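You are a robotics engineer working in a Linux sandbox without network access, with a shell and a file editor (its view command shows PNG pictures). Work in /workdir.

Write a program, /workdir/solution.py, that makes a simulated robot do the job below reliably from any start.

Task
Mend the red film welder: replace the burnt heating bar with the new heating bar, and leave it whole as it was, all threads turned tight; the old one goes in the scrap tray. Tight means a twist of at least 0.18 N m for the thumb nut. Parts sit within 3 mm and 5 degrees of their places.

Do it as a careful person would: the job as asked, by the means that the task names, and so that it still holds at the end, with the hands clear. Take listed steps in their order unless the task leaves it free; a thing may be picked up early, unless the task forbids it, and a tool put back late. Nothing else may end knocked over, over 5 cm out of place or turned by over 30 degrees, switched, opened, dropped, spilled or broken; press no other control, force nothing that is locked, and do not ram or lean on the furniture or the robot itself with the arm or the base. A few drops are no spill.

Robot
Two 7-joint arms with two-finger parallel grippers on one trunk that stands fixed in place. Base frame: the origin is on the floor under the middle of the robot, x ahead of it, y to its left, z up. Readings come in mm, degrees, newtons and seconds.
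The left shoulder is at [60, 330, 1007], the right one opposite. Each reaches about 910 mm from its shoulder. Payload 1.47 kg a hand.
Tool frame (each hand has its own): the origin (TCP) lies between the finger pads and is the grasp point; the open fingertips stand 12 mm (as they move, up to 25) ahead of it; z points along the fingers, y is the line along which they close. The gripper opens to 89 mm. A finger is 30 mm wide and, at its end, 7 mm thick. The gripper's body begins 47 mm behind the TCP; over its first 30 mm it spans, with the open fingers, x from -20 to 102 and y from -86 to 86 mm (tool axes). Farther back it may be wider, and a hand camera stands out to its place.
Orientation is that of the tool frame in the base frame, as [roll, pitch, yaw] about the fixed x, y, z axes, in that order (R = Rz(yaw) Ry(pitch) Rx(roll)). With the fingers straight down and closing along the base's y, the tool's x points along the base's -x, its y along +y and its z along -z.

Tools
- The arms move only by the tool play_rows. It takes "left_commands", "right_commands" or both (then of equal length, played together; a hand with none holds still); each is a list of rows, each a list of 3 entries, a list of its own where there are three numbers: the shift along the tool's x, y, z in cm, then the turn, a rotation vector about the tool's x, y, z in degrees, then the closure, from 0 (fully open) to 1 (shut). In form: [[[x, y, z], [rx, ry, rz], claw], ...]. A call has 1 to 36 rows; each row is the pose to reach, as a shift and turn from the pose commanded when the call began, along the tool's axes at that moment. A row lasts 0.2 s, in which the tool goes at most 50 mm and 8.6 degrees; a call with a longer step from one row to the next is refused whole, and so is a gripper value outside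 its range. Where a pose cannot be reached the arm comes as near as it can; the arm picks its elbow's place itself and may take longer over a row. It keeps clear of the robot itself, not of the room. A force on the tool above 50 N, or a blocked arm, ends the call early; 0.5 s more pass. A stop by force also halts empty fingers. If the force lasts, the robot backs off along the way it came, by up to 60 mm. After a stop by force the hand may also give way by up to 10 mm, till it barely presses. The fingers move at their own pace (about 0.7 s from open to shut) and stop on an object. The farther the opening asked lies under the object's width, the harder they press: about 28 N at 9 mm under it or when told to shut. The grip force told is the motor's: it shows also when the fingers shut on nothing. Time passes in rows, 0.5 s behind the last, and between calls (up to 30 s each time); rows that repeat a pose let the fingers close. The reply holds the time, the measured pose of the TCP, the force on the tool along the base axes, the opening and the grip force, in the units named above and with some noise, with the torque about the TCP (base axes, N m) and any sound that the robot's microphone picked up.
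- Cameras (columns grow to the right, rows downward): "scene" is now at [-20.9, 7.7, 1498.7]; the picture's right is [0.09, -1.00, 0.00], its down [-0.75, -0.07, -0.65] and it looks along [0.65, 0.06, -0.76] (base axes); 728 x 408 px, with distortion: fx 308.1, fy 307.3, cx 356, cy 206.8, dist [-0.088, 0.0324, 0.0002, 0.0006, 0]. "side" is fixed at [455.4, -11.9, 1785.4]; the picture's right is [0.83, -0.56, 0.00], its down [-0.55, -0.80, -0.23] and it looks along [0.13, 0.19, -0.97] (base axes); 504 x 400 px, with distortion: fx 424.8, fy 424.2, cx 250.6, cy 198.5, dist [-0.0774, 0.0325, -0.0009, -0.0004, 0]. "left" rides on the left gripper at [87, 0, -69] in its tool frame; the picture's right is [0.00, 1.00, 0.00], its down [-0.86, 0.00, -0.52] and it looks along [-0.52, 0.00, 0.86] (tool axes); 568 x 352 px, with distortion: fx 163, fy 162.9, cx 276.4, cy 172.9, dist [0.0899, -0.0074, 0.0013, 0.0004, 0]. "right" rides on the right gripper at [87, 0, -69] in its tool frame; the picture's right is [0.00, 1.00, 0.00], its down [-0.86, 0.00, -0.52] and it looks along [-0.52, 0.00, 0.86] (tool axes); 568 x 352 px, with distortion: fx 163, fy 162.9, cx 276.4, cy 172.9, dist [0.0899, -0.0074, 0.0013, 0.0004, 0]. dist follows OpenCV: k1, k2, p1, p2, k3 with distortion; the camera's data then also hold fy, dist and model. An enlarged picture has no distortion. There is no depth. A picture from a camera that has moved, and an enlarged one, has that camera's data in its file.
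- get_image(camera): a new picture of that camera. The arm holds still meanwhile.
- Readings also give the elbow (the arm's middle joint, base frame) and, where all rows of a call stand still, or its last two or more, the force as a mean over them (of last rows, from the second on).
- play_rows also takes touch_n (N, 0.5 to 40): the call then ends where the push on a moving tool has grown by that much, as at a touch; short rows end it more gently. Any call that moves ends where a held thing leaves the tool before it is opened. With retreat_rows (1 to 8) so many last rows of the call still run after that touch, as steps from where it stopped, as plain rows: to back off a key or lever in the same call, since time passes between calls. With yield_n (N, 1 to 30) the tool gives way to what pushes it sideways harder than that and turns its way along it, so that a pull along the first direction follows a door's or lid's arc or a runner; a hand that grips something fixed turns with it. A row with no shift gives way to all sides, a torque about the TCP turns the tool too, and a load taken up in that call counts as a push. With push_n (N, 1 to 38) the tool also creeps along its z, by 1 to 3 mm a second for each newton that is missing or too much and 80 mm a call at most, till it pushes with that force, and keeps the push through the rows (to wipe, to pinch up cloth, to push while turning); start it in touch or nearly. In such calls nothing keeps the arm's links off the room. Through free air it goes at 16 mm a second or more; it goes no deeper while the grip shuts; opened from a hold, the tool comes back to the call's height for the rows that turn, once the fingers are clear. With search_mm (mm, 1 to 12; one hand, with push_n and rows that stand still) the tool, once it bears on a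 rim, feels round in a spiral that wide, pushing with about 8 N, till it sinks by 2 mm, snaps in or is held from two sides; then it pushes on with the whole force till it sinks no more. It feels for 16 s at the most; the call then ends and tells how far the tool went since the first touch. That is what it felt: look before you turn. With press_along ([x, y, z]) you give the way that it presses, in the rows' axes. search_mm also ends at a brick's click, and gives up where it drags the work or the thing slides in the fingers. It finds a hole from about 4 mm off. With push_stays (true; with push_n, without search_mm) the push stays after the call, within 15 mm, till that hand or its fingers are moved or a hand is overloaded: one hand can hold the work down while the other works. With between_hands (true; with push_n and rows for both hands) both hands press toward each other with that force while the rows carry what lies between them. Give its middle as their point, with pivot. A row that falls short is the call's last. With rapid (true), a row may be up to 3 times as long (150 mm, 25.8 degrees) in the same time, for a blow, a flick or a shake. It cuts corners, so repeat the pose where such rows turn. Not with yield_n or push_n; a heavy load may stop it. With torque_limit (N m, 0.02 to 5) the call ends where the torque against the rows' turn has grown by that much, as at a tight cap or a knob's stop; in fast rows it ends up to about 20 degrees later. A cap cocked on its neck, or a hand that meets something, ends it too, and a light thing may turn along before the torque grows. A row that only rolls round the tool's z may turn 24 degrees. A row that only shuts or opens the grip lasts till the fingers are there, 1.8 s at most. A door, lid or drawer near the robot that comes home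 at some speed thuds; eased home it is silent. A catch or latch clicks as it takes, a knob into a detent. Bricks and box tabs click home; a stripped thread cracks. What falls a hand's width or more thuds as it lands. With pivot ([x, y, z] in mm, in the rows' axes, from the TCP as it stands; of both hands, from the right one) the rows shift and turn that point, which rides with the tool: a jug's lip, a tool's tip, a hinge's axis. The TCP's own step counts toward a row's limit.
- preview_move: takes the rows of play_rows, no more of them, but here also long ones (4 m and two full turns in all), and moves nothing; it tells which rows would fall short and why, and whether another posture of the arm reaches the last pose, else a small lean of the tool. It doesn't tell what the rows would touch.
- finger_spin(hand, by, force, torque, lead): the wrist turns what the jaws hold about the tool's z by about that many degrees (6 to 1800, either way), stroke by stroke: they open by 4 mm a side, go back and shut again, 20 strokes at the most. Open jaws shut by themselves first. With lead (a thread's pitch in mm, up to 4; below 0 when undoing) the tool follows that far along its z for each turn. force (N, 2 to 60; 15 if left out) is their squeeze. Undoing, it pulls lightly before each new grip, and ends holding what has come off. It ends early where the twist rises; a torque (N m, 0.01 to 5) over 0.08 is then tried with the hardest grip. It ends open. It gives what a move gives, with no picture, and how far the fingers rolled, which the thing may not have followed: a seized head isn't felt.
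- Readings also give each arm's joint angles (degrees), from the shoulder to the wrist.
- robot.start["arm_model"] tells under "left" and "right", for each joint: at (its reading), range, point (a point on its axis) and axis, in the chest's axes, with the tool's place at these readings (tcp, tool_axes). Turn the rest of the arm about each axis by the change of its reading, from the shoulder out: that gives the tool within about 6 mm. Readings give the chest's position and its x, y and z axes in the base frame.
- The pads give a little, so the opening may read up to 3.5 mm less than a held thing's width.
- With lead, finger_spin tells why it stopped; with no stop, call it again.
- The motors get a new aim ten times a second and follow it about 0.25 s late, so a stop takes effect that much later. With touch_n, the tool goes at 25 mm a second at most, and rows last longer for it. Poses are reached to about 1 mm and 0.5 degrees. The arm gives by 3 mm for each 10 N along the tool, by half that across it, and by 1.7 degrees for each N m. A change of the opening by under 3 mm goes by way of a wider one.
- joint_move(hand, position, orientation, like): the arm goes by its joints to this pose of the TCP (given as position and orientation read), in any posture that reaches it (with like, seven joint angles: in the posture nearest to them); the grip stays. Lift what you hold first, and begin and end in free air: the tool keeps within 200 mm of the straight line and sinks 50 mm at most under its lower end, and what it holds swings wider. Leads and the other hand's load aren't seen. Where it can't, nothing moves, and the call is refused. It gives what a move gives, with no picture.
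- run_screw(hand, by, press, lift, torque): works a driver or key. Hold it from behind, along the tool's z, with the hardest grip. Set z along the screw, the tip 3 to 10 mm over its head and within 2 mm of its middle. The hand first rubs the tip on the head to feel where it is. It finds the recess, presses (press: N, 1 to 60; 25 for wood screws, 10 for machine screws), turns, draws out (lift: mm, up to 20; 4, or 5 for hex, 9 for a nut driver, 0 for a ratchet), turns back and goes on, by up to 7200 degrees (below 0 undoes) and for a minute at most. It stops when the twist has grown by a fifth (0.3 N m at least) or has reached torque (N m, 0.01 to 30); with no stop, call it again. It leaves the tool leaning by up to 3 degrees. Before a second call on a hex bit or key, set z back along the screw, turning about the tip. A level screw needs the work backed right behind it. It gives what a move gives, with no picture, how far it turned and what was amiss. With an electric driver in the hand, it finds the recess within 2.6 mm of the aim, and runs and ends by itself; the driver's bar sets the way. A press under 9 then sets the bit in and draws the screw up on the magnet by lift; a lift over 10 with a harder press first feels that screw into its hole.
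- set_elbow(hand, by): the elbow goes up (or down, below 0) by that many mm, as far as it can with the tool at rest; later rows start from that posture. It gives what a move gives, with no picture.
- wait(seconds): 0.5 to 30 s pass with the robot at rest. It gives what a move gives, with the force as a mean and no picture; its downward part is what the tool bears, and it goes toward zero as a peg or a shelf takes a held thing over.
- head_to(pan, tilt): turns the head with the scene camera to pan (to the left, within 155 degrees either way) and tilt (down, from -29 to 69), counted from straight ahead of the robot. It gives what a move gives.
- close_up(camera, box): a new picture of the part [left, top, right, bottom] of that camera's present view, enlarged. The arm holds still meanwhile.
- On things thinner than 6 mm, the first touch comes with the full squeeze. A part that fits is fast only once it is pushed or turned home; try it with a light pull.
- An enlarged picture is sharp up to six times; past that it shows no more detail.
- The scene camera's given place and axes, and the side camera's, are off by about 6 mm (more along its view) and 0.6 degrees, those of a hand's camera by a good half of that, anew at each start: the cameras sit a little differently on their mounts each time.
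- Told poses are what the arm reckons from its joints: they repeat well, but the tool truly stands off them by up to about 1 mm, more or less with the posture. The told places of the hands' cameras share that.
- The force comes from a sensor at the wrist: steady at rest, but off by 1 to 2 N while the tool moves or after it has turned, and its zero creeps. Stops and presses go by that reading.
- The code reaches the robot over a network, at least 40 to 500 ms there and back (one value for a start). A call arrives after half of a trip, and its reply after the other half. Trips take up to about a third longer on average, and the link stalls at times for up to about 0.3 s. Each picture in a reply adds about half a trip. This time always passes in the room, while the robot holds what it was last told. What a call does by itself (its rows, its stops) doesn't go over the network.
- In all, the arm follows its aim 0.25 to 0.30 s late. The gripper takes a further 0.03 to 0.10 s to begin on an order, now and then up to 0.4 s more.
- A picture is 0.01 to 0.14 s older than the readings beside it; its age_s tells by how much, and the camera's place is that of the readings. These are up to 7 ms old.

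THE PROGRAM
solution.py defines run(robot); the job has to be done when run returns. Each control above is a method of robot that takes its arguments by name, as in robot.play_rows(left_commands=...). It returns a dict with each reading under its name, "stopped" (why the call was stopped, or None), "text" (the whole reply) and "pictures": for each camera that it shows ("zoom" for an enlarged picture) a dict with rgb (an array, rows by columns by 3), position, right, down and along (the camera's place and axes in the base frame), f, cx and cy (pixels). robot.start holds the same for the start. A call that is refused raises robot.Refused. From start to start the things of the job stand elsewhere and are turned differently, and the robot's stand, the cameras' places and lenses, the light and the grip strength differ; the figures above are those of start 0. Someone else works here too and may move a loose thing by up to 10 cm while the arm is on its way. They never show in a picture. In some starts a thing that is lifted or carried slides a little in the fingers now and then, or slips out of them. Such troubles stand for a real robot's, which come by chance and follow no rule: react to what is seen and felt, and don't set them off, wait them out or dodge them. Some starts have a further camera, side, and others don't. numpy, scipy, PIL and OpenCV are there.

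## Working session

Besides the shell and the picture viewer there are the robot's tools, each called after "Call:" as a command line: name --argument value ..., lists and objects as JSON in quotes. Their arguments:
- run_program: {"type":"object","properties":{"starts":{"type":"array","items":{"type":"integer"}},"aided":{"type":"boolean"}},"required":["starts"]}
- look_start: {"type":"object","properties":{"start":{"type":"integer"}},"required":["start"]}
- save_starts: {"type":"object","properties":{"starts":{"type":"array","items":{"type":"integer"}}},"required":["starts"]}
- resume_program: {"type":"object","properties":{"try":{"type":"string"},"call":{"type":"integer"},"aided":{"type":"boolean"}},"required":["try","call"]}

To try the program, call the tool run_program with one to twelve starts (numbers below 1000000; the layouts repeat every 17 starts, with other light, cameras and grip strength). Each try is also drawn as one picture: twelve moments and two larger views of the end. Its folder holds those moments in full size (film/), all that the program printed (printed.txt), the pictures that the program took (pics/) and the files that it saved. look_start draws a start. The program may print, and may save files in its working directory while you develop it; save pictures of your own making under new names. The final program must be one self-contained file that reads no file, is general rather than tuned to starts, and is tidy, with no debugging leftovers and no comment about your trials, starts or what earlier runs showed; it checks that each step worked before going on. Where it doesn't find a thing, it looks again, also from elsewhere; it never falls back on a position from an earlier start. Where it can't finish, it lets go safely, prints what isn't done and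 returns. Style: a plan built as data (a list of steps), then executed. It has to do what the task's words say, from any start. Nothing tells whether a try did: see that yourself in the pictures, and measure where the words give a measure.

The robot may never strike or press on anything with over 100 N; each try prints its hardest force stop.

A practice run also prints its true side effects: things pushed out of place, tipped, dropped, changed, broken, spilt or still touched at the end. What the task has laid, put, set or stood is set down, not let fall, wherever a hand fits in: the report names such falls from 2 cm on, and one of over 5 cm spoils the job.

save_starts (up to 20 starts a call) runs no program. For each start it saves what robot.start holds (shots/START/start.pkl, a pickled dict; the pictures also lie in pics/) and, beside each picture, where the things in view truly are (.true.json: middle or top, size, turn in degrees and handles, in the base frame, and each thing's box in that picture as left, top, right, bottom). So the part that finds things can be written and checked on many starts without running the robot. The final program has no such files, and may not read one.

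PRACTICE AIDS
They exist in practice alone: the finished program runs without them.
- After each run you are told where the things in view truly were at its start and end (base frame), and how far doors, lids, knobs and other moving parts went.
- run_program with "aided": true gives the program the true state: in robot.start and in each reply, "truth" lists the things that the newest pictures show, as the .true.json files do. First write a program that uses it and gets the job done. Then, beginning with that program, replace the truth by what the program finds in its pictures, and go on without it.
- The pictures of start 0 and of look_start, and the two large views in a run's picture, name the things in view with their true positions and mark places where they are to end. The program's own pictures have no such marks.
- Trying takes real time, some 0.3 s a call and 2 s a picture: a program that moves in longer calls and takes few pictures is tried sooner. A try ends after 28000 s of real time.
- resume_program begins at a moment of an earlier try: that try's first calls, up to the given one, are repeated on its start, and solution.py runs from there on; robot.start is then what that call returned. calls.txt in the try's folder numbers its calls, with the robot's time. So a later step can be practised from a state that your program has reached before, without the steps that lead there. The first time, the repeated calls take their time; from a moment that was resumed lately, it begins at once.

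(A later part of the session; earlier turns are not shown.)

```bash
cd /workdir && cat dev/p5_job.py | sed -n 420,810p
```

```text
                fit = hand.hold.on(hand.frame)
                return self.release(hand, level(fit.position, fit.yaw, bench.floor_under(part, fit) + part.size[2]))
            options = [option for option in options if flat_distance(option[0].position, target.position) > 30]
            self.shift(hand, raised(pose, HOVER))
        raise Trouble(f'the {part.name} meets something wherever it is set down')

    def holder(self, part):
        return next((hand for hand in self.hands if hand.held is part), None)

    def nudge(self, part):
        """Slide or topple a part that cannot be gripped as it lies, with the tips of the shut fingers."""
        plan = self.bench.plan_nudge(part, self.hands)
        hand, shift = plan.hand, np.append(plan.shift, np.zeros(3))
        self.go(hand, raised(plan.pose, HOVER), 0.0)
        touched = self.feel(hand, raised(plan.pose, 0 if part.is_on_edge else -8), 4.0)
        if touched:
            hand.press(between(hand.aim, hand.aim + shift, 4, 8))
        elif part.is_on_edge:
            self.feel(hand, hand.aim + shift, 4.0)
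        self.shift(hand, at_height(hand.aim, plan.pose[2] + HOVER), step=10)
        self.bench.snags.clear()
        self.bench.nudges.append((part.middle, plan.shift))
        for mover, fit in plan.outcome.items():
            mover.fit, mover.lies = fit, 'lost'
        for mover in plan.outcome:
            if not self.measure_anew(hand, mover, mover.fit):
                self.refind(mover)

    def fetch(self, part, targets):
        """Get a part into a hand that can take it to one of the places that targets() gives."""
        bench = self.bench
        for _ in range(8):
            if self.holder(part):
                return self.holder(part)
            carry = bench.plan_fetch(part, self.hands, targets())
            if carry.hand:
                if self.pick(carry.hand, part, carry.hold) and carry.relay:
                    self.set_down(carry.hand, [(carry.target, 0.0)] + bench.free_options(part, self.hands, 30))
            elif part.lies == 'bench':
                self.nudge(part)
            else:
                raise Trouble(f'the {part.name} is out of reach')
        raise Trouble(f'the {part.name} could not be picked up')

    def lay_between_hands(self, part):
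        def places():
            return self.bench.free_options(part, self.hands, 60)

        self.set_down(self.fetch(part, places), places())

    def feel_face(self, hand, pose, depth):
        """Touch a part with the shut fingers. Returns the pose at which they reach so deep past its face."""
        self.travel(hand, backed(pose, depth + 10), 0.0)
        if not self.feel(hand, backed(pose, depth - 7), 0.8):
            raise Trouble(f'the {hand.name} hand feels nothing')
        beyond = frame_of(pose).local(hand.pose[:3])[2]
        self.shift(hand, backed(hand.aim, 4))
        return backed(pose, tip_depth(NUT_GAP - 10) - tip_depth(0) - depth - beyond)

    def pass_on(self, part, plan):
        """Hand a part over in the air."""
        giver, taker, gap = plan.giver, plan.taker, part.size[1] + 16
        self.go(giver, upright_behind(plan.pose))
        self.travel(giver, plan.pose, None)
        pose = taker.poses_for([plan.take], [part.flipped(giver.hold.on(giver.frame))])[0]
        self.travel(taker, upright_behind(pose), gap)
        self.travel(taker, backed(pose, HANDOVER_RUN), gap)
        pose = self.feel_face(taker, pose, TIP - plan.take.position[2]) if part.is_nut else backed(pose, -1.5)
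        taker.set_gap(gap)
        self.feel(taker, pose, 6, 5.0)
        self.check_move(giver, taker.set_gap(0))
        if abs(taker.gap - giver.gap) > 1.5:
            raise Trouble(f'the {taker.name} hand does not get hold of the {part.name}')
        giver.held, taker.held, taker.hold, part.inverted = None, part, plan.take, False

    def turn_over(self, part):
        """Bring an inverted part to lie the right way up."""
        bench = self.bench
        for _ in range(6):
            plan = bench.plan_handover(part, self.hands) if bench.is_aside(part) else Handover(np.inf)
            if not plan.giver:
                self.lay_between_hands(part)
            elif self.pick(plan.giver, part, plan.give):
                try:
                    self.pass_on(part, plan)
                finally:
                    self.part_hands()
                self.lay_between_hands(part)
            if not part.inverted:
                return
        raise Trouble(f'the {part.name} could not be turned over')

    def part_hands(self):
        """After a handover: take the empty hands away, each to its own side."""
        for hand in self.hands:
            if not hand.held and abs(hand.aim[5]) > 60:
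                hand.set_gap(NUT_GAP + 6)
                self.shift(hand, backed(hand.aim, HANDOVER_RUN), step=10)
                self.travel(hand, upright_behind(backed(hand.aim, -HANDOVER_RUN)), None)
                self.park(hand)

    def slide_on(self, hand, pose):
        """Lower the held part over the studs; where it catches, feel for the holes. Tells whether it is on."""
        for searches_left in (2, 1, 0):
            self.feel(hand, at_height(hand.aim, pose[2] - 3), 1.0)
            if hand.pose[2] < pose[2] + (2.5 if hand.held.is_nut else 7.5):
                self.measure_held(hand)
                return self.bench.off_studs(hand.held, hand.hold.on(hand.frame)) < 2.5
            if searches_left:
                hand.press([hand.aim] * 2, search_mm=2.5)
        return False

    # The nuts.

    def turning_pose(self, nut, lean, heading, top):
        """The pose at which the fingers hold a nut on its stud, with its top at this height."""
        return pose_with(nut.hold(15, 0, lean).position, FLAT * self.bench.seat(nut).position + UP * top, heading, lean)

    def stroke(self, way, nut, by, pace, press=0.0, **options):
        """Turn the held nut along its thread. Returns the angle turned and whether a twist ended the turn."""
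        hand, lean = way.hand, way.lean
        first, top = hand.aim[3], frame_of(hand.aim).place(nut.hold(15, 0, lean).position)[2]
        pace, turns = min(pace, 8.3) if lean else pace, [0.0]
        while turns[-1] < abs(by):
            left = abs(by) - turns[-1]
            turns.append(turns[-1] + min(pace, 5.0 * len(turns), left, max(5.0, 0.6 * left)))
        stopped = hand.play([self.turning_pose(nut, lean, first + turn, top - press + turn * PITCH / 360)
                             for turn in np.sign(by) * np.array(turns[1:])], **options)
        turned = hand.aim[3] - first
        height = np.clip(nut.fit.position[2] + turned * PITCH / 360, nut.seat[2], nut.seat[2] + THREAD_TRAVEL)
        nut.fit = level(nut.fit.position, nut.fit.yaw + turned, height)
        if stopped and 'torque' not in stopped:
            raise Trouble(f'turning the {nut.name} was stopped: {stopped}')
        return abs(turned), bool(stopped)

    def regrip(self, way, nut, heading):
        """Open, swing back round the nut to a heading, and shut again."""
        hand = way.hand
        headings = np.linspace(hand.aim[3], heading, 2 + int(abs(heading - hand.aim[3]) / (8.3 if way.lean else 23.5)))
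        poses = [self.turning_pose(nut, way.lean, at, nut.fit.position[2]) for at in headings[1:]]
        stopped = hand.play([hand.aim] + poses + [poses[-1]] * 2, [NUT_GAP] * (len(poses) + 2) + [0.0])
        if stopped or abs(hand.gap - nut.size[1] + 1) > 3.5:
            raise Trouble(f'the fingers lost the {nut.name}')

    @staticmethod
    def on_flats(nut, heading, sense):
        """The first heading from this one on, going in this sense, at which the fingers meet the nut's flats."""
        return heading + sense * ((sense * (nut.fit.yaw + 15 - heading)) % 30)

    def holds_fast(self, hand):
        """Pull lightly: a nut on its thread holds the hand back."""
        start, height = hand.aim.copy(), hand.pose[2]
        self.shift(hand, raised(start, 1.6), step=0.8, rest=2)
        fast = hand.pose[2] - height < 0.9
        if fast:
            self.shift(hand, start)
        return fast

    def grip_on_stud(self, nut, sense):
        """Take hold of a nut that sits on its stud, at the start of a stroke in this sense."""
        bench = self.bench
        way = bench.plan_strokes(nut, self.hands)
        if not way.hand.calibrated:
            self.calibrate(way.hand, nut)
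            way = bench.plan_strokes(nut, [way.hand])
        start, top = way.low if sense > 0 else way.high, nut.fit.position[2]
        self.locate_welder(way.hand, [nut], self.turning_pose(nut, way.lean, start + 15 * sense, top + HOVER))
        self.take(way.hand, nut, self.turning_pose(nut, way.lean, self.on_flats(nut, start, sense), top), 42.0)
        return way

    def unscrew(self, nut):
        way = self.grip_on_stud(nut, 1)
        first, total = way.hand.aim[3], (nut.fit.position[2] - nut.seat[2]) * 360 / PITCH
        while total < 2.5 * THREAD_TURN:
            total += self.stroke(way, nut, 30 * ((way.high - first) // 30), 23.5)[0]
            if total > THREAD_TURN + 40 and not self.holds_fast(way.hand):
                return self.lift(way.hand, nut, nut.hold(15, 0, way.lean))
            self.regrip(way, nut, first)
        raise Trouble(f'the {nut.name} does not come off')

    def nut_turned(self, hand, nut, since):
        """Open the fingers and see how far the nut has gone down from this heading."""
        hand.set_gap(NUT_GAP + 6)
        _, fit = self.sight(hand, NUT_MARK, nut.fit, 3)
        if fit.support > SURE:
            nut.fit = level(nut.fit.position, fit.yaw, nut.fit.position[2])
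        return wrap(since - nut.fit.yaw, 30)

    def tighten(self, way, nut):
        """Turn a nut against its seat in short strokes, until it stands up to their twist. Tells whether it does."""
        hand, twists = way.hand, []
        self.nut_turned(hand, nut, 0)
        for _ in range(7):
            before, idle = nut.fit.yaw, hand.twist
            self.regrip(way, nut, self.on_flats(nut, np.clip(hand.aim[3] + 15, way.low + 45, way.high), -1))
            self.stroke(way, nut, -9, 3.0, torque_limit=HARDEST_TWIST)
            twists.append(hand.twist - idle)
            if self.nut_turned(hand, nut, before) < 3 and twists[-1] > AIMED_TWIST:
                return True
            if len(twists) > 1 and max(twists[-2:]) < 0.1:
                return False
        return np.median(twists[-3:]) > TIGHT_TWIST

    def run_down(self, nut):
        """Turn a nut down its thread until it is tight, and let go."""
        way, total = self.grip_on_stud(nut, -1), 0.0
        hand = way.hand
        while total < 1.8 * THREAD_TURN:
            turned, snug = self.stroke(way, nut, -30 * ((hand.aim[3] - way.low) // 30), 12.0, 0.7 * (total < 900),
                                       torque_limit=SNUG_TWIST)
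            total += turned
            if snug and self.tighten(way, nut):
                hand.set_gap(NUT_GAP + 6)
                self.shift(hand, raised(hand.aim, HOVER), step=15)
                return hand
            self.regrip(way, nut, self.on_flats(nut, way.high, -1))
        raise Trouble(f'the {nut.name} does not get tight')

    # The steps.

    def survey(self):
        bench, bar = self.bench, self.bench.new_bar
        self.draw_back()
        view = self.find_furniture()
        guesses = self.scene_guesses(bar, RAIL_TOP)
        if guesses and guesses[0].support > 0.5:
            bar.fit = level(guesses[0].position, guesses[0].yaw, RAIL_TOP + bar.size[2])
        else:
            bar.fit = level(bench.board.position, bench.board.yaw)
            self.refind(bar)
        rails = find_rails(view, bar.fit)
        bench.rails = rails if rails.support > 0.15 else None
        yaw = bench.welder.yaw + wrap(bar.fit.yaw - bench.welder.yaw, 180)
        bench.put(bar, level(bar.fit.position, yaw, bar.fit.position[2]))

    def prepare(self):
        bench = self.bench
        self.calibrate(bench.plan_strokes(bench.outer_nut, self.hands).hand, bench.outer_nut)
        bench.keep_room(self.hands)

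    def lay_aside(self, part):
        bench = self.bench
        if self.whereabouts(part) == 'welder' and part.is_nut:
            self.unscrew(part)
        if not bench.is_aside(part):
            hand = self.fetch(part, lambda: bench.parking_options(part, self.hands))
            self.set_down(hand, bench.parking_options(part, [hand]))

    def locate_tray(self, hand):
        bench = self.bench
        for height in (130, 190, 160):
            view = self.look_from_above(hand, bench.tray.place([(x, 0, TRAY_RIM) for x in (-130, 130)]), height)
            for part in bench.parts:
                if part.lies == 'bench':
                    view.hide(part.box.on(part.fit).corners())
            tray = find_tray(view, bench.tray.position, 140)
            if tray.support > 0.4:
                bench.tray, moved = tray, flat_distance(tray.position, bench.tray.position)
                if moved < 20:
                    return
        raise Trouble('the scrap tray is not to be seen')

    def scrap(self, part):
        """A part that has fallen into the tray is taken up again and laid down, if it can be gripped."""
        bench = self.bench
        self.whereabouts(part)
        hand = self.holder(part) or self.hands_for(bench.tray.position)[0]
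        self.locate_tray(hand)
        if not bench.is_in_tray(part) or bench.plan_fetch(part, self.hands, bench.tray_options(part)).hand:
            hand = self.fetch(part, lambda: bench.tray_options(part))
            self.set_down(hand, bench.tray_options(part))
            self.locate_part(hand, part, raised(hand.aim, 30), 16)
            self.locate_tray(hand)
        if not bench.is_in_tray(part):
            raise Trouble(f'the {part.name} does not lie in the tray')

    def seat_pose(self, hand):
        part = hand.held
        cost, pose, _ = self.bench.choose(hand, part, hand.hold, self.bench.seat_options(part))
        if not np.isfinite(cost):
            self.lay_aside(part)
            raise Trouble(f'the {part.name} has to be taken hold of anew')
        return pose

    def fit_on_studs(self, part):
        bench = self.bench
        if self.whereabouts(part) == 'welder':
            return
        if part.inverted:
            self.turn_over(part)
        hand = self.fetch(part, lambda: bench.seat_options(part))
        if part.inverted:
            raise Trouble(f'the {part.name} is upside down')
        clear = STUD_TOP + part.size[2] - bench.seat(part).position[2]
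        for _ in range(3):
            self.locate_welder(hand, [part] if part.is_nut else bench.nuts, raised(self.seat_pose(hand), clear + 18))
            self.measure_held(hand)
            pose = self.seat_pose(hand)
            self.go(hand, raised(pose, clear + 16))
            self.check_move(hand, hand.glide(raised(pose, clear + 3), step=6))
            hand.settle(raised(pose, clear + 3))
            if self.slide_on(hand, pose):
                return self.release(hand, Fit(bench.seat(part).position, hand.hold.on(hand.frame).axes))
            self.shift(hand, at_height(hand.aim, pose[2] + clear + 18), step=5)
        self.lay_aside(part)
        raise Trouble(f'the {part.name} does not go over the studs')

    def screw_on(self, nut):
        self.fit_on_studs(nut)
        hand = self.run_down(nut)
        fit = self.measure_in_space(hand, nut, nut.fit)
        if fit and fit.position[2] > nut.seat[2] + 2.5:
            self.bench.put(nut, fit)
            self.unscrew(nut)
            raise Trouble(f'the {nut.name} jammed above its seat')

    def clear_hands(self):
        for hand in self.hands:
            self.park(hand)

    # After a trouble.

    def attempt(self, name, action, *arguments):
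        """Tells whether the action went through. A picture that gives nothing to reckon with is a trouble too."""
        try:
            action(*arguments)
        except (Trouble, self.robot.Refused, ValueError, cv2.error) as trouble:
            print(f'{name}: {trouble}')
            return False
        return True

    def persist(self, name, action, *parts):
        """Do a step; it begins each time from where things then are. Tells whether it got done."""
        for _ in range(ATTEMPTS):
            if self.attempt(name, action, *parts):
                return True
            self.attempt('back off', self.recover)
        return False

    def recover(self):
        """Bring the hands up out of the work."""
        for hand in self.hands:
            if not hand.held and hand.opening < NUT_GAP:
                hand.set_gap(NUT_GAP)
            if hand.aim[2] < TRAVEL_HEIGHT:
                self.shift(hand, at_height(hand.aim, TRAVEL_HEIGHT), step=8)

    def put_down_anyhow(self, hand):
        """Set down what a hand holds: at a free place, or else right where it is."""
        with contextlib.suppress(Trouble):
            self.set_down(hand, self.bench.parking_options(hand.held, [hand]))
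        if hand.held:
            self.feel(hand, at_height(hand.aim, TABLE_TOP), 3.0, 4.0)
            self.release(hand, hand.hold.on(hand.frame))

    def give_up(self):
        for hand in self.hands:
            if hand.held:
                self.attempt('set down what is held', self.put_down_anyhow, hand)
        if self.bench.welder:
            self.attempt('take the hands clear', self.clear_hands)


def make_plan(job):
    """The steps in their order: (name, action, parts)."""
    bench = job.bench
    return [
        ('look over the bench', job.survey, ()),
        ('look closely at the welder', job.prepare, ()),
        ('take off the outer thumb nut', job.lay_aside, (bench.outer_nut,)),
        ('take off the thumb nut at the hinge', job.lay_aside, (bench.inner_nut,)),
        ('take off the bar cover', job.lay_aside, (bench.cover,)),
        ('put the burnt heating bar in the scrap tray', job.scrap, (bench.old_bar,)),
        ('fit the new heating bar', job.fit_on_studs, (bench.new_bar,)),
        ('fit the bar cover', job.fit_on_studs, (bench.cover,)),
        ('screw on the thumb nut at the hinge', job.screw_on, (bench.inner_nut,)),
        ('screw on the outer thumb nut', job.screw_on, (bench.outer_nut,)),
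        ('take the hands clear', job.clear_hands, ()),
    ]


def run(robot):
    job = Job(robot)
    plan = make_plan(job)
    for number, (name, action, parts) in enumerate(plan):
        if not job.persist(name, action, *parts):
            job.give_up()
            print('Not done: ' + '; '.join(name for name, _, _ in plan[number:]))
            return
    print('The welder is mended.')
```

```bash
cd /workdir && cat dev/p4_bench.py
```

```text
# ---------------------------------------------------------------- the bench, and where the hands can work on it

HOVER = 40.0
TRAVEL_HEIGHT = 866.0
NUT_GAP = 37.0
RELAY_COST, RELAY_SPOTS = 30.0, 16
HALF_GRIP, HANDOVER_RUN = 4.6, 50.0


@dataclass
class Carry:
    """A planned grasp with the place it leads to; in a relay that is a place from which the part is taken anew."""
    cost: float
    hand: Hand = None
    hold: Fit = None
    target: Fit = None
    relay: bool = False


@dataclass
class Handover:
    """The giver brings a part to a pose; the taker grips it from the opposite face."""
    cost: float
    giver: Hand = None
    give: Fit = None
    pose: np.ndarray = None
    taker: Hand = None
    take: Fit = None


@dataclass
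class Nudge:
    """The shut fingers go to a pose and make a shift, by which some parts come to lie anew."""
    hand: Hand
    pose: np.ndarray
    shift: np.ndarray
    outcome: dict


@dataclass
class Strokes:
    """How a nut is turned: by which hand, with what lean, and between which headings."""
    cost: float
    hand: Hand
    lean: float
    low: float
    high: float


class Bench:
    """What is known of the things on the bench."""

    def __init__(self):
        self.board = self.welder = self.tray = self.rails = None
        self.inner_nut = Part('thumb nut at the hinge', (28, 28, 14), NUT_MARK, (1, 0, -1), np.array([-HOLE_X, 0, 814]))
        self.outer_nut = Part('outer thumb nut', (28, 28, 14), NUT_MARK, (1, 0, -1), np.array([HOLE_X, 0, 814]))
        self.cover = Part('bar cover', (224, 26, 8), COVER_MARK, (-1, 0, 1), np.array([0, 0, 800]), 60.0)
        self.old_bar = Part('burnt heating bar', (214, 18, 8), BAR_MARK, (-1, 0, 0), np.array([0, 0, 792]))
        self.new_bar = Part('new heating bar', (214, 18, 8), BAR_MARK, (0, 0, 1), np.array([0, 0, 792]), 82.0, 'lost')
        self.nuts = [self.inner_nut, self.outer_nut]
        self.parts = self.nuts + [self.cover, self.old_bar, self.new_bar]
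        self.kept, self.snags, self.nudges = {}, [], []

    def seat(self, part):
        """Where a part comes to rest on the studs; for a nut that is where the thread begins."""
        return Fit(self.welder.place(part.seat + UP * THREAD_TRAVEL * part.is_nut), self.welder.axes)

    def off_studs(self, part, fit):
        """How far a part's holes are beside their studs."""
        studs = [hole.on(self.seat(part)).position for hole in part.holes]
        return max(min(flat_distance(hole.on(fit).position, stud) for stud in studs) for hole in part.holes)

    def put(self, part, fit):
        """Note where a part lies, now that no hand has it."""
        seat, flat = self.seat(part).position, level(fit.position, fit.yaw, self.floor_under(part, fit) + part.size[2])
        seated = self.off_studs(part, fit) < 3 and part.seat[2] - 3 < fit.position[2] < seat[2] + 3
        if seated and fit.tilt < 12 and not part.inverted:
            part.lies, part.askew = 'welder', False
            part.fit = level(seat, fit.yaw, np.clip(fit.position[2], part.seat[2], seat[2]))
            return
        rise = (part.box.on(fit).corners(0.8) - part.box.on(flat).corners(0.8))[:, 2]
        part.lies, part.askew = 'bench', rise.max() > 2.5 or rise.min() < -4.5
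        part.fit = fit if part.askew else flat

    def floor_at(self, part, places):
        """The height of the highest thing, other than a part itself, that lies under some places."""
        return max(box.top for box in self.solids(part)
                   if box.top < STUD_TOP and box.distance(FLAT * places + UP * box.centre[2]).min() < 5)

    def floor_under(self, part, fit):
        return self.floor_at(part, part.balls(fit)[:, :3])

    def inside_board(self, places):
        return (BOARD.half[:2] - np.abs(self.board.local(places)[..., :2])).min(axis=-1)

    def is_aside(self, part):
        """Whether a part lies flat and free on the board or the rails."""
        if part.lies != 'bench' or part.askew or part.bottom > RAIL_TOP + 2:
            return False
        balls, boxes = part.balls(part.fit), [box for box in self.boxes(part) if box.top > part.bottom + 2]
        room = np.min([box.distance(balls[:, :3]) for box in boxes + [TRAY.on(self.tray)]], axis=0) - balls[:, 3]
        return room.min() > 8 and self.inside_board(balls[:, :3]).min() > 0

    def is_in_tray(self, part):
        corners = part.box.on(part.fit).corners()
        return part.lies == 'bench' and TRAY.on(self.tray).distance(corners).max() < 2

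    def set_welder(self, welder):
        for part in self.parts:
            if part.lies == 'welder':
                part.fit = (part.fit.within(self.welder) if part.fit else Fit(part.seat, np.eye(3))).on(welder)
        self.welder = welder

    def stud_mark(self, nut):
        """What shows on top of a nut's stud, and where in the welder's frame."""
        outward = bearing(nut.seat)
        if nut.lies == 'welder':
            return NUT_MARK, level(nut.seat, outward, nut.fit.position[2])
        on_bar = 'welder' in (self.old_bar.lies, self.new_bar.lies)
        mark = STUD_IN_COVER if self.cover.lies == 'welder' else STUD_IN_BAR if on_bar else STUD_IN_BED
        return mark, level(nut.seat, outward, STUD_TOP)

    def solids(self, *without):
        """All that stands and lies about, but for the studs."""
        boxes = [TABLE, SLAB.on(self.board)]
        boxes += [box.on(self.welder) for box in [WELDER_BASE, WELDER_HINGE] + WELDER_LEVER]
        boxes += [box.on(self.tray) for box in TRAY_SHELL] + [box.on(self.rails) for box in RAILS if self.rails]
        return boxes + [part.box.on(part.fit) for part in self.parts
                        if part not in without and part.lies in ('bench', 'welder')]

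    def boxes(self, *without, stack=True):
        """What the hands must not run into. Snags are places where the fingers have met something unseen."""
        return self.solids(*without) + [box.on(self.welder) for box in STUDS + [STACK_WITH_NUTS] * stack] + self.snags

    def strain(self, hand, part, holds, fits, gap):
        """The poses for the holds with the part at the fits, and a cost for each: endless where it can't be used."""
        poses = hand.poses_for(holds, fits)
        above, high = raised(poses, HOVER), poses.copy()
        high[:, 2] = np.maximum(above[:, 2], TRAVEL_HEIGHT)
        reach = np.minimum(hand.spare_reach(poses), hand.spare_reach(high))
        room, usable = np.zeros(len(poses)), (reach > 4) & (np.abs(poses[:, 4:]).max(axis=1) < 45)
        corners = hand.corners(poses[usable], gap)
        usable[usable] = np.min([box.distance(corners) for box in self.solids(part)], axis=(0, 2)) > -2.5
        under_tips = np.array([[hold.local(UP * TIP)[0], 0, -part.size[2]] for hold in holds])
        tops, uprights = [fit.position[2] for fit in fits], [fit.axes[2] for fit in fits]
        floors = np.round(tops + np.sum(uprights * under_tips, axis=1))
        for floor in set(floors[usable]):
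            these = usable & (floors == floor)
            boxes = [box for box in self.boxes(part, stack=bool(floor < BED_TOP - 6)) if box.top > floor + 2]
            rooms = [hand.clearance(at[these], boxes, gap, NO_LOAD) for at in (poses, above, high)]
            room[these] = np.min(rooms, axis=0)
        cost = np.maximum(0, 20 - reach) + 2 * np.maximum(0, 25 - room) + 0.2 * np.abs(poses[:, 4:]).sum(axis=1)
        cost += 0.03 * np.abs(poses[:, 3] - hand.azimuth(poses))
        return poses, np.where(room > 4, cost, np.inf)

    def choose(self, hand, part, hold, options):
        """The cheapest of some options (fit, cost), as (cost, pose, fit)."""
        if not options:
            return np.inf, None, None
        fits, costs = zip(*[(Fit(fit.position, fit.axes @ turn), cost) for fit, cost in options for turn in part.turns])
        poses, strains = self.strain(hand, part, [hold], fits, part.size[1] + 12)
        best = np.argmin(strains + costs)
        return strains[best] + costs[best], poses[best], fits[best]

    def grasps(self, part, hands, source):
        """The ways to take a part from the source, as carries without a target, the cheapest first."""
        costs, holds = zip(*part.holds(source))
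        fits, grasps = [Fit(source.position, source.axes @ turn) for turn in part.turns], []
        for hand in hands:
            strains = np.min([self.strain(hand, part, holds, [fit], part.size[1] + 12)[1] for fit in fits], axis=0)
            grasps += [Carry(cost + 15 * (not hand.calibrated), hand, hold)
                       for cost, hold in zip(strains + costs, holds) if np.isfinite(cost)]
        return sorted(grasps, key=lambda grasp: grasp.cost)

    def seat_options(self, part):
        """A part goes back with its ends as they lie; turned end for end only where it must."""
        seat = self.seat(part)
        return [(seat, 0.0), (seat.moved([0, 0, 0, 0, 0, 180]), 150.0)]

    def tray_options(self, part):
        """Places in the tray. With the hand rolled, its lower finger meets the floor before the bar does."""
        tops = {roll: TRAY_FLOOR + part.size[2] + 0.36 * abs(roll) for roll in range(-32, 33, 8)}
        return [(part.rolled(level(self.tray.place([x, y, 0]), self.tray.yaw + turn, top), roll),
                 0.5 * abs(x) + 0.5 * abs(y) + abs(roll))
                for turn in (0, 180) for x in (0, -7, 7) for y in (0, -9, 9, -18, 18) for roll, top in tops.items()]

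    def free_options(self, part, hands, count=100):
        """Free places on the board or across the rails that all these hands may reach, the best first."""
        along = self.welder.yaw + wrap(self.board.yaw - self.welder.yaw, 180)
        step = 20 if part.is_nut else 15
        grid = self.board.place([(x, y, BOARD_TOP) for x in range(-420, 421, step) for y in range(-150, 151, step)])
        layers = [(grid, yaw) for yaw in ([along] if part.is_nut else along + np.arange(-90, 90, 15))]
        if self.rails and not part.is_nut:
            grid = self.rails.place([(x, y, RAIL_TOP) for x in range(-70, 71, 10) for y in range(-40, 41, 10)])
            layers.append((grid, along + wrap(self.rails.yaw + 90 - along, 180)))
        boxes = self.boxes(part) + [TRAY.on(self.tray)]
        kept = [other.box.on(fit) for other, fit in self.kept.items() if part in self.parts[:3] and other is not part]
        options = []
        for grid, yaw in layers:
            balls = part.balls(level((0, 0), yaw, part.size[2]))
            spots = grid[:, None] + balls[:, :3]
            near = [self.inside_board(spots) + 5] + [box.distance(spots) for box in boxes if box.top > grid[0, 2] + 1]
            room = (np.min(near, axis=0) - balls[:, 3]).min(axis=1)
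            far = np.max([np.linalg.norm((grid - hand.shoulder)[:, :2], axis=1) for hand in hands], axis=0)
            cost = (0.08 * np.linalg.norm((grid - self.welder.position)[:, :2], axis=1) + 2 * np.maximum(0, 40 - room)
                    + 20 * np.maximum(0, 12 - room) + 0.7 * np.maximum(0, far - 670) + 0.2 * abs(yaw - along))
            cost += 0.8 * np.maximum(0, 110 - UNDER_ARM.on(self.welder).distance(grid))
            if grid[0, 2] > BOARD_TOP:
                cost += np.maximum(0, np.abs(self.rails.local(grid)[:, :2]) - [50, 20]) @ [1.5, 2.0]
            for box in kept:
                cost += 6 * np.maximum(0, 35 - (box.distance(spots) - balls[:, 3]).min(axis=1))
            options += [(cost[k], grid[k], yaw) for k in np.flatnonzero((room > 5) & (far < 820))]
        options.sort(key=lambda option: option[0])
        return [(level(place, yaw + turn, place[2] + part.size[2]), cost + 0.3 * turn)
                for cost, place, yaw in options[:count] for turn in ((0,) if part.is_nut else (0, 180))]

    def parking_options(self, part, hands):
        return [option for hand in hands for option in self.free_options(part, [hand], 250 if part.is_nut else 80)]

    def plan_carry(self, part, grasps, targets, limit=np.inf):
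        """The cheapest way, below a limit, to take a part with one of the grasps to one of the targets."""
        best, least = Carry(limit), min((cost for _, cost in targets), default=np.inf)
        for grasp in grasps:
            if grasp.cost + least >= best.cost:
                break
            cost, _, target = self.choose(grasp.hand, part, grasp.hold, targets)
            if grasp.cost + cost < best.cost:
                best = Carry(grasp.cost + cost, grasp.hand, grasp.hold, target)
        return best

    def plan_fetch(self, part, hands, targets):
        """The first carry of a part toward a target.

        Where that is easier, the part is first set down between the hands and then taken anew.
        """
        grasps = self.grasps(part, hands, part.fit)
        best = self.plan_carry(part, grasps, targets)
        if not grasps or best.cost < RELAY_COST + 30:
            return best
        spots = self.free_options(part, hands, 30)
        spots += [spot for hand in hands for spot in self.free_options(part, [hand], 3)]
        for spot, cost in sorted(spots, key=lambda option: option[1])[:RELAY_SPOTS]:
            first = self.plan_carry(part, grasps, [(spot, cost + RELAY_COST)], best.cost)
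            if first.hand:
                second = self.plan_carry(part, self.grasps(part, hands, spot), targets, best.cost - first.cost)
                if second.hand:
                    best = Carry(first.cost + second.cost, first.hand, first.hold, spot, relay=True)
        return best

    def keep_room(self, hands):
        """Keep places for the long parts that are still to be moved, so that others are not laid there."""
        self.kept = {}
        for bar, targets in ((self.new_bar, self.seat_options), (self.old_bar, self.tray_options)):
            carry = self.plan_fetch(bar, hands, targets(bar))
            if carry.relay:
                self.kept[bar] = carry.target
        cover = self.cover
        carry = self.plan_carry(cover, self.grasps(cover, hands, cover.fit), self.parking_options(cover, hands))
        if carry.hand:
            self.kept[cover] = carry.target

    def plan_strokes(self, nut, hands):
        """The best way to turn a nut on its stud."""
        plans = []
        for hand, lean in itertools.product(hands, (0, 8, 14, 20, 26, 32, 38)):
            place = self.welder.place(nut.seat)
            headings = hand.azimuth(place) + np.arange(-135, 136, 5)
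            fits = [level(place, heading - 15, place[2]) for heading in headings]
            poses, strains = self.strain(hand, nut, [nut.hold(15, 0, lean)], fits, NUT_GAP)
            runs, count = ndimage.label(np.isfinite(strains) & (hand.spare_reach(raised(poses, 6)) > 12))
            for run in (headings[runs == k + 1] for k in range(count)):
                if np.ptp(run) >= 90:
                    cost = 7000 / (np.ptp(run) - 30) + 40 * (lean > 0) + 2 * lean + 45 * (not hand.calibrated)
                    plans.append(Strokes(cost, hand, lean, run[0], run[-1]))
        if not plans:
            raise Trouble(f'no hand can turn the {nut.name}')
        return min(plans, key=lambda plan: plan.cost)

    def outcome(self, part, shift):
        """Where a shift leaves a part and the loose ones that it pushes along; None if a fixed thing bars it."""
        loose = [other for other in self.parts if other.lies == 'bench']
        fixed = self.solids(*loose) + [stud.on(self.welder) for stud in STUDS]

        def overlap(mover, by, box):
            """The share of its way that a part would spend in a box."""
            balls = mover.balls(mover.fit)
            gaps = (box.distance(balls[:, :3] + np.linspace(0, 1, 12)[:, None, None] * by) - balls[:, 3]).min(axis=1)
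            return np.mean(gaps < min(gaps[0], 0) - 2) * (box.top > mover.bottom + 2)

        def shifted(mover, by):
            fit = Fit(mover.fit.position + by, mover.fit.axes)
            floor = self.floor_under(mover, fit)
            falls = mover.is_on_edge or floor < self.floor_under(mover, mover.fit) - 2
            return level(mover.middle + by, fit.yaw, floor + mover.size[2]) if falls else fit

        shares = {other: 1.0 if other is part else overlap(part, shift, other.box.on(other.fit)) for other in loose}
        shifts = {mover: min(share + 0.15, 1) * shift for mover, share in shares.items() if share}
        if any(overlap(mover, by, box) for mover, by in shifts.items() for box in fixed):
            return None
        return {mover: shifted(mover, by) for mover, by in shifts.items()}

    def hardship(self, part, hands, outcome):
        """How hard it would be to grip a part after a nudge. While there is no grasp, room and reach count."""
        before = {mover: mover.fit for mover in outcome}
        for mover, fit in outcome.items():
            mover.fit = fit
        grasps, balls, middle = self.grasps(part, hands, part.fit), part.balls(part.fit), part.middle
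        room = min((box.distance(balls[:, :3]) - balls[:, 3]).min()
                   for box in self.boxes(part) if box.top > part.bottom + 2)
        far = min(flat_distance(hand.shoulder, middle) for hand in hands)
        for mover, fit in before.items():
            mover.fit = fit
        return min([200 + max(0, 40 - room) + 0.3 * max(0, far - 650)] + [grasp.cost for grasp in grasps])

    def stays_on_board(self, part, fit):
        """Whether a slide keeps a part off the board's edge; one beside the board may go a little farther out."""
        before, after = self.inside_board(part.middle), self.inside_board(fit.position)
        return after > (min(before - 3, 15) if before > 0 else before - 25)

    def slides(self, part, hands):
        """The shifts, with their outcomes, that leave a part supported; first those after which it is easy to grip.

        A part that stands on edge is best tipped over onto its underside.
        """
        tipping = FLAT * part.fit.axes[:, 2] * (1 if part.inverted else -1) * part.is_on_edge
        lengths, rated = (22,) if part.is_on_edge else (22, 45, 75), []
        for angle, length in itertools.product(part.fit.yaw + np.arange(0, 360, 30), lengths):
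            shift, tips = length * unit(angle), tipping @ unit(angle)
            outcome = self.outcome(part, shift)
            if (outcome and all(self.stays_on_board(*move) for move in outcome.items())
                    and self.floor_at(part, part.middle + shift) > self.floor_at(part, part.middle) - 20):
                off_board = sum(max(0, 25 - self.inside_board(fit.position)) for fit in outcome.values())
                in_vain = sum(flat_distance(place, part.middle) < 10 and abs(wrap(bearing(by) - angle)) < 50
                              for place, by in self.nudges)
                cost = 5 * off_board + 200 * in_vain + 25 * len(outcome) + 0.2 * length - 300 * abs(tips) - 60 * tips
                rated.append((cost + self.hardship(part, hands, outcome), shift, outcome))
        return [(shift, outcome) for _, shift, outcome in sorted(rated, key=lambda entry: entry[0])]

    def plan_nudge(self, part, hands):
        """The fingertips drag a part by its top. One that stands on edge they push from beside, just below its top."""
        slope, along = math.radians(part.fit.tilt), part.fit.axes[:, 0]
        height = part.size[1] * math.sin(slope) + part.size[2] * math.cos(slope)
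        top = part.middle + UP * (height / 2 - 5 * part.is_on_edge)
        costs, ways = map(np.array, zip(*[
            (abs(aside) + abs(tip) + lean, pose_with([tip, 0, TIP], top + aside * along, part.fit.yaw + turn, lean))
            for aside in ((0,) if part.is_nut else (0, -40, 40, -80, 80)) for turn in range(0, 360, 30)
            for tip, lean in ((0, 0),) + ((-11, 0), (11, 0), (-14, 25)) * (not part.is_on_edge)]))
        boxes = [box for box in self.boxes(part, stack=False) if box.top > top[2] - 1]
        for (shift, outcome), hand in itertools.product(self.slides(part, hands), hands):
            run_up = 1.2 * shift * part.is_on_edge
            poses = pose_from(ways[:, :3] - run_up, axes_of(ways), hand.azimuth(ways))
            shift, total = shift + run_up, costs + 0.03 * np.abs(poses[:, 3] - hand.azimuth(poses))
            for change in (UP * HOVER, 0 * shift, shift / 2, shift, shift + UP * HOVER):
                at = poses + np.append(change, np.zeros(3))
                room = hand.clearance(at, boxes, 0.0, NO_LOAD)
                total = np.where((room > 3) & (hand.spare_reach(at) > 6), total + np.maximum(0, 12 - room), np.inf)
            if np.isfinite(total.min()):
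                return Nudge(hand, poses[total.argmin()], shift, outcome)
        raise Trouble(f'the {part.name} is out of reach')

    def plan_handover(self, part, hands):
        """How to take an inverted part and pass it on, the hands level and tip to tip, so that it is turned over."""
        if part.is_nut:
            gives = [part.hold(15, 0, 0, COLLAR_HEIGHT + HALF_GRIP)]
            takes = [part.hold(turn, 0, 0, HALF_GRIP) for turn in (75, 255)]
        else:
            gives = [part.hold(0, -20, 0), part.hold(180, 20, 0)]
            takes = [part.hold(0, 20, 0), part.hold(180, -20, 0)]
        places = [spot.position for spot, _ in self.free_options(part, hands, 400)[::23]]
        boxes, best = self.boxes(part), Handover(np.inf)
        for (giver, taker), give, take in itertools.product(itertools.permutations(hands), gives, takes):
            to_take = np.array([pose_with([0, 0, TIP], FLAT * place + UP * height, heading, lean, -90.0 * taker.side)
                                for place in places for height in (880, 930) for heading in (0, -25, 25)
                                for lean in ((-45, 45) if part.is_nut else (0,))])
            to_give = giver.poses_for([give], [part.flipped(take.on(frame_of(pose))) for pose in to_take])
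            costs = self.choose(giver, part, give, [(part.fit, 0.0)])[0] + np.abs(to_take[:, 1:4]) @ [0.1, 0.3, 0.2]
            for hand, poses, load in ((giver, to_give, part.balls(give)), (taker, to_take, NO_LOAD)):
                for at in (poses, backed(poses, HANDOVER_RUN), upright_behind(poses)):
                    room = np.minimum(hand.clearance(at, boxes, 60.0, load), hand.spare_reach(at))
                    costs = np.where((room > 15) & (np.abs(at[:, 3]) < 60), costs + np.maximum(0, 50 - room), np.inf)
            if costs.min() < best.cost:
                best = Handover(costs.min(), giver, give, to_give[costs.argmin()], taker, take)
        return best

    def viewpoint(self, hand, points, wish, gap, room=12.0):
        """A pose near the wished one from which the hand sees the points: off the lever, any load over the board."""
        shifts, turns = (0, -20, 20, -40, 40, -70, 70, -110, 110, -160, 160), (0, -20, 20, -45, 45)
        changes = np.array(list(itertools.product(shifts, shifts, (0, 25, 60, 110), turns, (0, 15))), float)
        costs = np.linalg.norm(changes * [1, 1, 1.3, 1.2, 2.5], axis=1)
        poses = wish + np.column_stack([changes[:, :3] @ yaw_matrix(wish[3]).T, changes[:, 3:], np.zeros(len(changes))])
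        if hand.held:
            costs += 4 * np.maximum(0, 30 - self.inside_board(poses[:, :3]))
        boxes, lever = self.boxes(), [box.on(self.welder) for box in WELDER_LEVER]
        for batch in np.array_split(np.argsort(costs, kind='stable'), 12):
            batch = batch[(hand.spare_reach(poses[batch]) > 5) & hand.sees(poses[batch], points, gap)]
            if len(batch):
                batch = batch[hand.clearance(poses[batch], boxes, gap) > room]
            if len(batch):
                crowding = np.maximum(0, 30 - hand.clearance(poses[batch], lever, gap))
                return poses[batch[np.argmin(costs[batch] + 4 * crowding)]]
        raise NoView(f'the {hand.name} hand cannot get a view')
```

```bash
cd /workdir && cat dev/t_n2.py && cat dev/t_nudge.py && sed -n 1,150p dev/p3_parts.py
```

```text
from dev.lib import *
load('p0_head','p2_vision','p1_hand','p3_parts','p4_bench','p5_job')
def state(run,step,name,k):
    j=job_at(run,step);b=j.bench;p=getattr(b,name);r=logof(run)[k][3];f=Fit(r[1],r[2])
    p.inverted=f.tilt>90;b.put(p,p.flipped(f) if p.inverted else f);return j,b,p
CASES=[('030_start70',3,'inner_nut',None),('030_start71',3,'inner_nut',24),('030_start72',2,'outer_nut',23)]
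def lastfound(run): return [k for k,e in enumerate(logof(run)) if e[0]=='search_pose' and e[3]][-1]
if __name__=='__main__':
    ims=[]
    for run,step,name,k in CASES:
        j,b,p=state(run,step,name,lastfound(run));S=b.slides(p,j.hands)
        print(run,p.middle.round(),'axis',p.fit.axes[:,2].round(2),'welder-local',b.welder.local(p.middle).round(),[round(flat_distance(h.shoulder,p.middle)) for h in j.hands],'slides',[s.round()[:2].tolist() for s,o in S[:12]],len(S))
        ims.append(topmap(b,[(p.middle,p.middle+s) for s,o in S]))
    sheet(ims,2,w=750)
from dev.lib import *
load('p0_head','p2_vision','p1_hand','p3_parts','p4_bench','p5_job')
ims=[]
def case(run,step,name,pos,yaw,roll=0,inv=False,rails=True,extra=None):
    j=job_at(run,step);b=j.bench;b.snags=[];p=getattr(b,name)
    L=logof(run);e=[e for e in L if e[0]=='find_rails'][0];r=find_rails(unpack(e[2][0]),Fit(e[2][1][1],e[2][1][2]))
    b.rails=Fit(r.position+b.rails.position-e[3][1],r.axes)
    if pos is not None:
        f=level(pos,yaw,pos[2]).moved([0,0,0,roll,0,0]).moved([0,0,p.size[2]/2,0,0,0]);p.inverted=inv;b.put(p,f)
    if extra: extra(b)
    marks=[];im=topmap(b)
    for k in range(4):
        g=b.grasps(p,j.hands,p.fit)
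        if g: print(run,name,'grasp',round(g[0].cost),g[0].hand.name);break
        t=time.time()
        try: n=b.plan_nudge(p,j.hands)
        except Trouble as e: print(run,e);break
        print(run,name,n.hand.name,n.shift.round(),[q.name for q in n.outcome],'%.0fs'%(time.time()-t))
        marks.append((n.pose[:3],n.pose[:3]+n.shift))
        for q,f in n.outcome.items(): b.put(q,f)
    ims.append(np.minimum(topmap(b,marks),im//3+170))
case('028_start43',7,'cover',None,0)
case('028_start47',8,'inner_nut',(599,373,751),51,inv=True)
case('028_start49',5,'old_bar',(645,195,744),100)
case('028_start37',6,'new_bar',(550,-159,749),-89,90)
case('028_start37',6,'new_bar',(501,-160,734),-89,0,True)
case('028_start38',3,'inner_nut',(711,-390,747),0)
sheet(ims,2,w=750)


# ---------------------------------------------------------------- the things

BOARD_TOP, TABLE_TOP = 740.0, 730.0
BED_TOP, SLEEVE_TOP, STUD_TOP = 784.0, 799.7, 811.0
TRAY_FLOOR, TRAY_RIM, RAIL_TOP = 744.0, 765.0, 750.0
HOLE_X, PITCH, THREAD_TRAVEL = 95.0, 1.0, 6.0
COLLAR_RADIUS, COLLAR_HEIGHT = 6.9, 4.0

# Shapes in frames that lie on the floor; the welder's is midway between its studs, with x away from the hinge.
TABLE = block(4000, 4000, 0, TABLE_TOP)
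SLAB = block(884, 344, 0, BOARD_TOP)
BOARD = block(880, 340, BOARD_TOP - 1, BOARD_TOP)
TRAY = block(260, 85, BOARD_TOP, TRAY_RIM)
TRAY_SHELL = ([block(260, 85, BOARD_TOP, TRAY_FLOOR)] + [block(260, 3, BOARD_TOP, TRAY_RIM, y=y) for y in (-41, 41)]
              + [block(3, 85, BOARD_TOP, TRAY_RIM, x=x) for x in (-128.5, 128.5)])
RAILS = [block(190, 10, BOARD_TOP, RAIL_TOP, y=y) for y in (-55, 55)]
WELDER_BASE = block(298, 74, 747, BED_TOP, x=-30)
WELDER_STACK = block(224, 28, BED_TOP, 798)
STACK_WITH_NUTS = block(224, 28, BED_TOP, 814)
STUDS = [block(6, 6, BED_TOP, STUD_TOP, x=x) for x in (-HOLE_X, HOLE_X)]
WELDER_HINGE = block(32, 44, 780, 831, x=-162)
ARM_FRAME = Fit(np.array([-162.0, 0.0, 825.0]), Rotation.from_euler('y', -112, degrees=True).as_matrix())
WELDER_ARM = block(270, 34, -10, 12, x=130).on(ARM_FRAME)
ARM_PAD = block(160, 20, -22, -10, x=162).on(ARM_FRAME)
ARM_HANDLE = block(70, 30, 12, 24, x=228).on(ARM_FRAME)
WELDER_LEVER = [WELDER_ARM, ARM_PAD, ARM_HANDLE]
UNDER_ARM = block(130, 40, TABLE_TOP, BED_TOP, x=-215)

NUT_MARK = Mark(polyline([14 * unit(30 * k)[:2] for k in range(13)], 1.8) + ring(3.3, 24, 1.3), 14.0, (0, 10, 20))
BAR_MARK = Mark(ring(3.8, 24) + polyline([(-18, 9), (12, 9), (12, -9), (-18, -9)], 2.0), 7.0)
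COVER_MARK = Mark(ring(3.8, 24) + polyline([(-18, 13), (17, 13), (17, -13), (-18, -13)], 2.5), 8.0)
BED_END = (polyline([(-22, 15), (15, 15)], 3.0) + polyline([(15, 15), (15, -15)], 1.2)
           + polyline([(15, -15), (-22, -15)], 3.0)).on(level((0, 0), 0, BED_TOP - STUD_TOP))
STUD_IN_BED = Stud(BED_END, 3.0, thread=STUD_TOP - SLEEVE_TOP)
STUD_IN_BAR = replace(STUD_IN_BED, covers=(block(214, 18, BED_TOP - STUD_TOP, 792 - STUD_TOP, x=-HOLE_X),))
STUD_IN_COVER = replace(STUD_IN_BED, outline=COVER_MARK.outline.on(level((0, 0), 0, 800 - STUD_TOP)), firm=False)


@dataclass(eq=False)
class Part:
    """A loose part. It lies on the 'welder' or the 'bench', in a 'hand' or is 'lost'.

    Its frame lies in the face that is up. That is its underside if it is inverted: a nut then shows its collar,
    and a bar lacks the colour that its top has at paint_at from the middle. It is askew unless it lies flat.
    """
    name: str
    size: tuple
    mark: Mark
    contrast: tuple
    seat: np.ndarray
    paint_at: float = None
    lies: str = 'welder'
    fit: Fit = None
    inverted: bool = False
    askew: bool = False

    @property
    def is_nut(self):
        return self.mark is NUT_MARK

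    @property
    def is_plain(self):
        """Whether its marks show level and at a known height."""
        return not self.askew and not (self.is_nut and self.inverted)

    @property
    def is_on_edge(self):
        return self.fit.tilt > 70

    @property
    def middle(self):
        return self.fit.place(self.box.centre)

    @property
    def holes(self):
        return [level((0, 0), 0)] if self.is_nut else [level((HOLE_X, 0), 0), level((-HOLE_X, 0), 180)]

    @property
    def turns(self):
        """The turns about its upright that make no difference."""
        return [yaw_matrix(turn) for turn in range(0, 360 if self.is_nut else 1, 30)]

    @property
    def outline(self):
        if self.is_nut:
            return self.mark.outline
        return sum((self.mark.outline.on(hole) for hole in self.holes), rectangle(*self.size[:2], 6.0))

    @property
    def wire(self):
        length, width, height = self.size
        underside = level((0, 0), 0, -height)
        if self.is_nut:
            corners, hole = [length / 2 * unit(angle)[:2] for angle in range(0, 360, 30)], ring(3.1, 14)
            return prism(corners, height - COLLAR_HEIGHT, hole, (hole + ring(COLLAR_RADIUS, 16)).on(underside))
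        first, second = (ring(3.55, 14).on(hole) for hole in self.holes)
        corners = np.array([(1, 1), (-1, 1), (-1, -1), (1, -1)]) * [length / 2, width / 2]
        return prism(corners, height, first + second, (first + second).on(underside))

    @property
    def box(self):
        return block(*self.size[:2], -self.size[2], 0)

    @property
    def bottom(self):
        return self.fit.place(self.wire.points)[:, 2].min()

    def likeness(self, rgb):
        """How much each pixel looks like its bare metal. The burnt bar is dark, the new one light."""
        if self.is_nut:
            return brassiness(rgb)
        light = np.log(rgb.mean(axis=-1) + 8)
        return greyness(rgb) * ramp((light - np.median(light)) * sum(self.contrast), -0.35, -0.1)

    def rims(self, fit, more):
        return np.vstack([self.mark.rim(hole.on(fit).position, more) for hole in self.holes])

    def balls(self, fit):
        length, width, height = self.size
        centres = [(x, 0, -height / 2) for x in np.linspace(-1, 1, 1 if self.is_nut else 13) * (length - width) / 2]
        return np.column_stack([fit.place(centres), np.full(len(centres), width / 2 + 1)])

    def hold(self, turn, along, lean, depth=None):
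        """Where the part lies in the tool's frame when the fingertips reach so deep, or nearly to its underside."""
        depth = depth or self.size[2] - (1.8 if self.is_nut else 0.8)
        to_corner = (FINGER_HALF_WIDTH - 0.3 * abs(lean)) * math.sin(math.radians(abs(lean)))
        pose = pose_with([-0.3 * lean, 0, TIP], along * unit(turn) + UP * (to_corner - depth), turn, lean)
        return ORIGIN.within(frame_of(pose))

    def holds(self, fit):
        """The ways to hold the part at a fit, as (cost, hold). The hand may roll where there is room below."""
        leans = (0, -10, 10, -20, 20, 30) + (-30,) * (fit.tilt > 20)
        if self.is_nut:
            return [(2 * abs(along) + 1.5 * abs(lean), self.hold(15, along, lean))
                    for lean in leans for along in ((0, -7, 7) if abs(lean) < 20 else (0,))]
        hollow = fit.tilt > 5 or BOARD_TOP + 6 < fit.position[2] - self.size[2] < BED_TOP - 6
        alongs, rolls = (0, -20, 20, -40, 40, -70, 70), (0, -6, 6, -12, 12, -18, 18) if hollow else (0,)
        return [(0.5 * abs(along) + 60 * (abs(along) > 40) + 1.5 * abs(lean) + 2.5 * abs(roll),
                 self.rolled(self.hold(turn, along, lean), roll))
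                for turn, along, lean, roll in itertools.product((0, 180), alongs, leans, rolls)]

    def flipped(self, fit):
        """The frame in the opposite face."""
        return fit.moved([0, 0, -self.size[2], 180, 0, 0])

    def rolled(self, fit, roll):
        """The fit turned about the middle line of the part's underside."""
        return fit.moved([0, 0, -self.size[2], roll, 0, 0]).moved([0, 0, self.size[2], 0, 0, 0])
```

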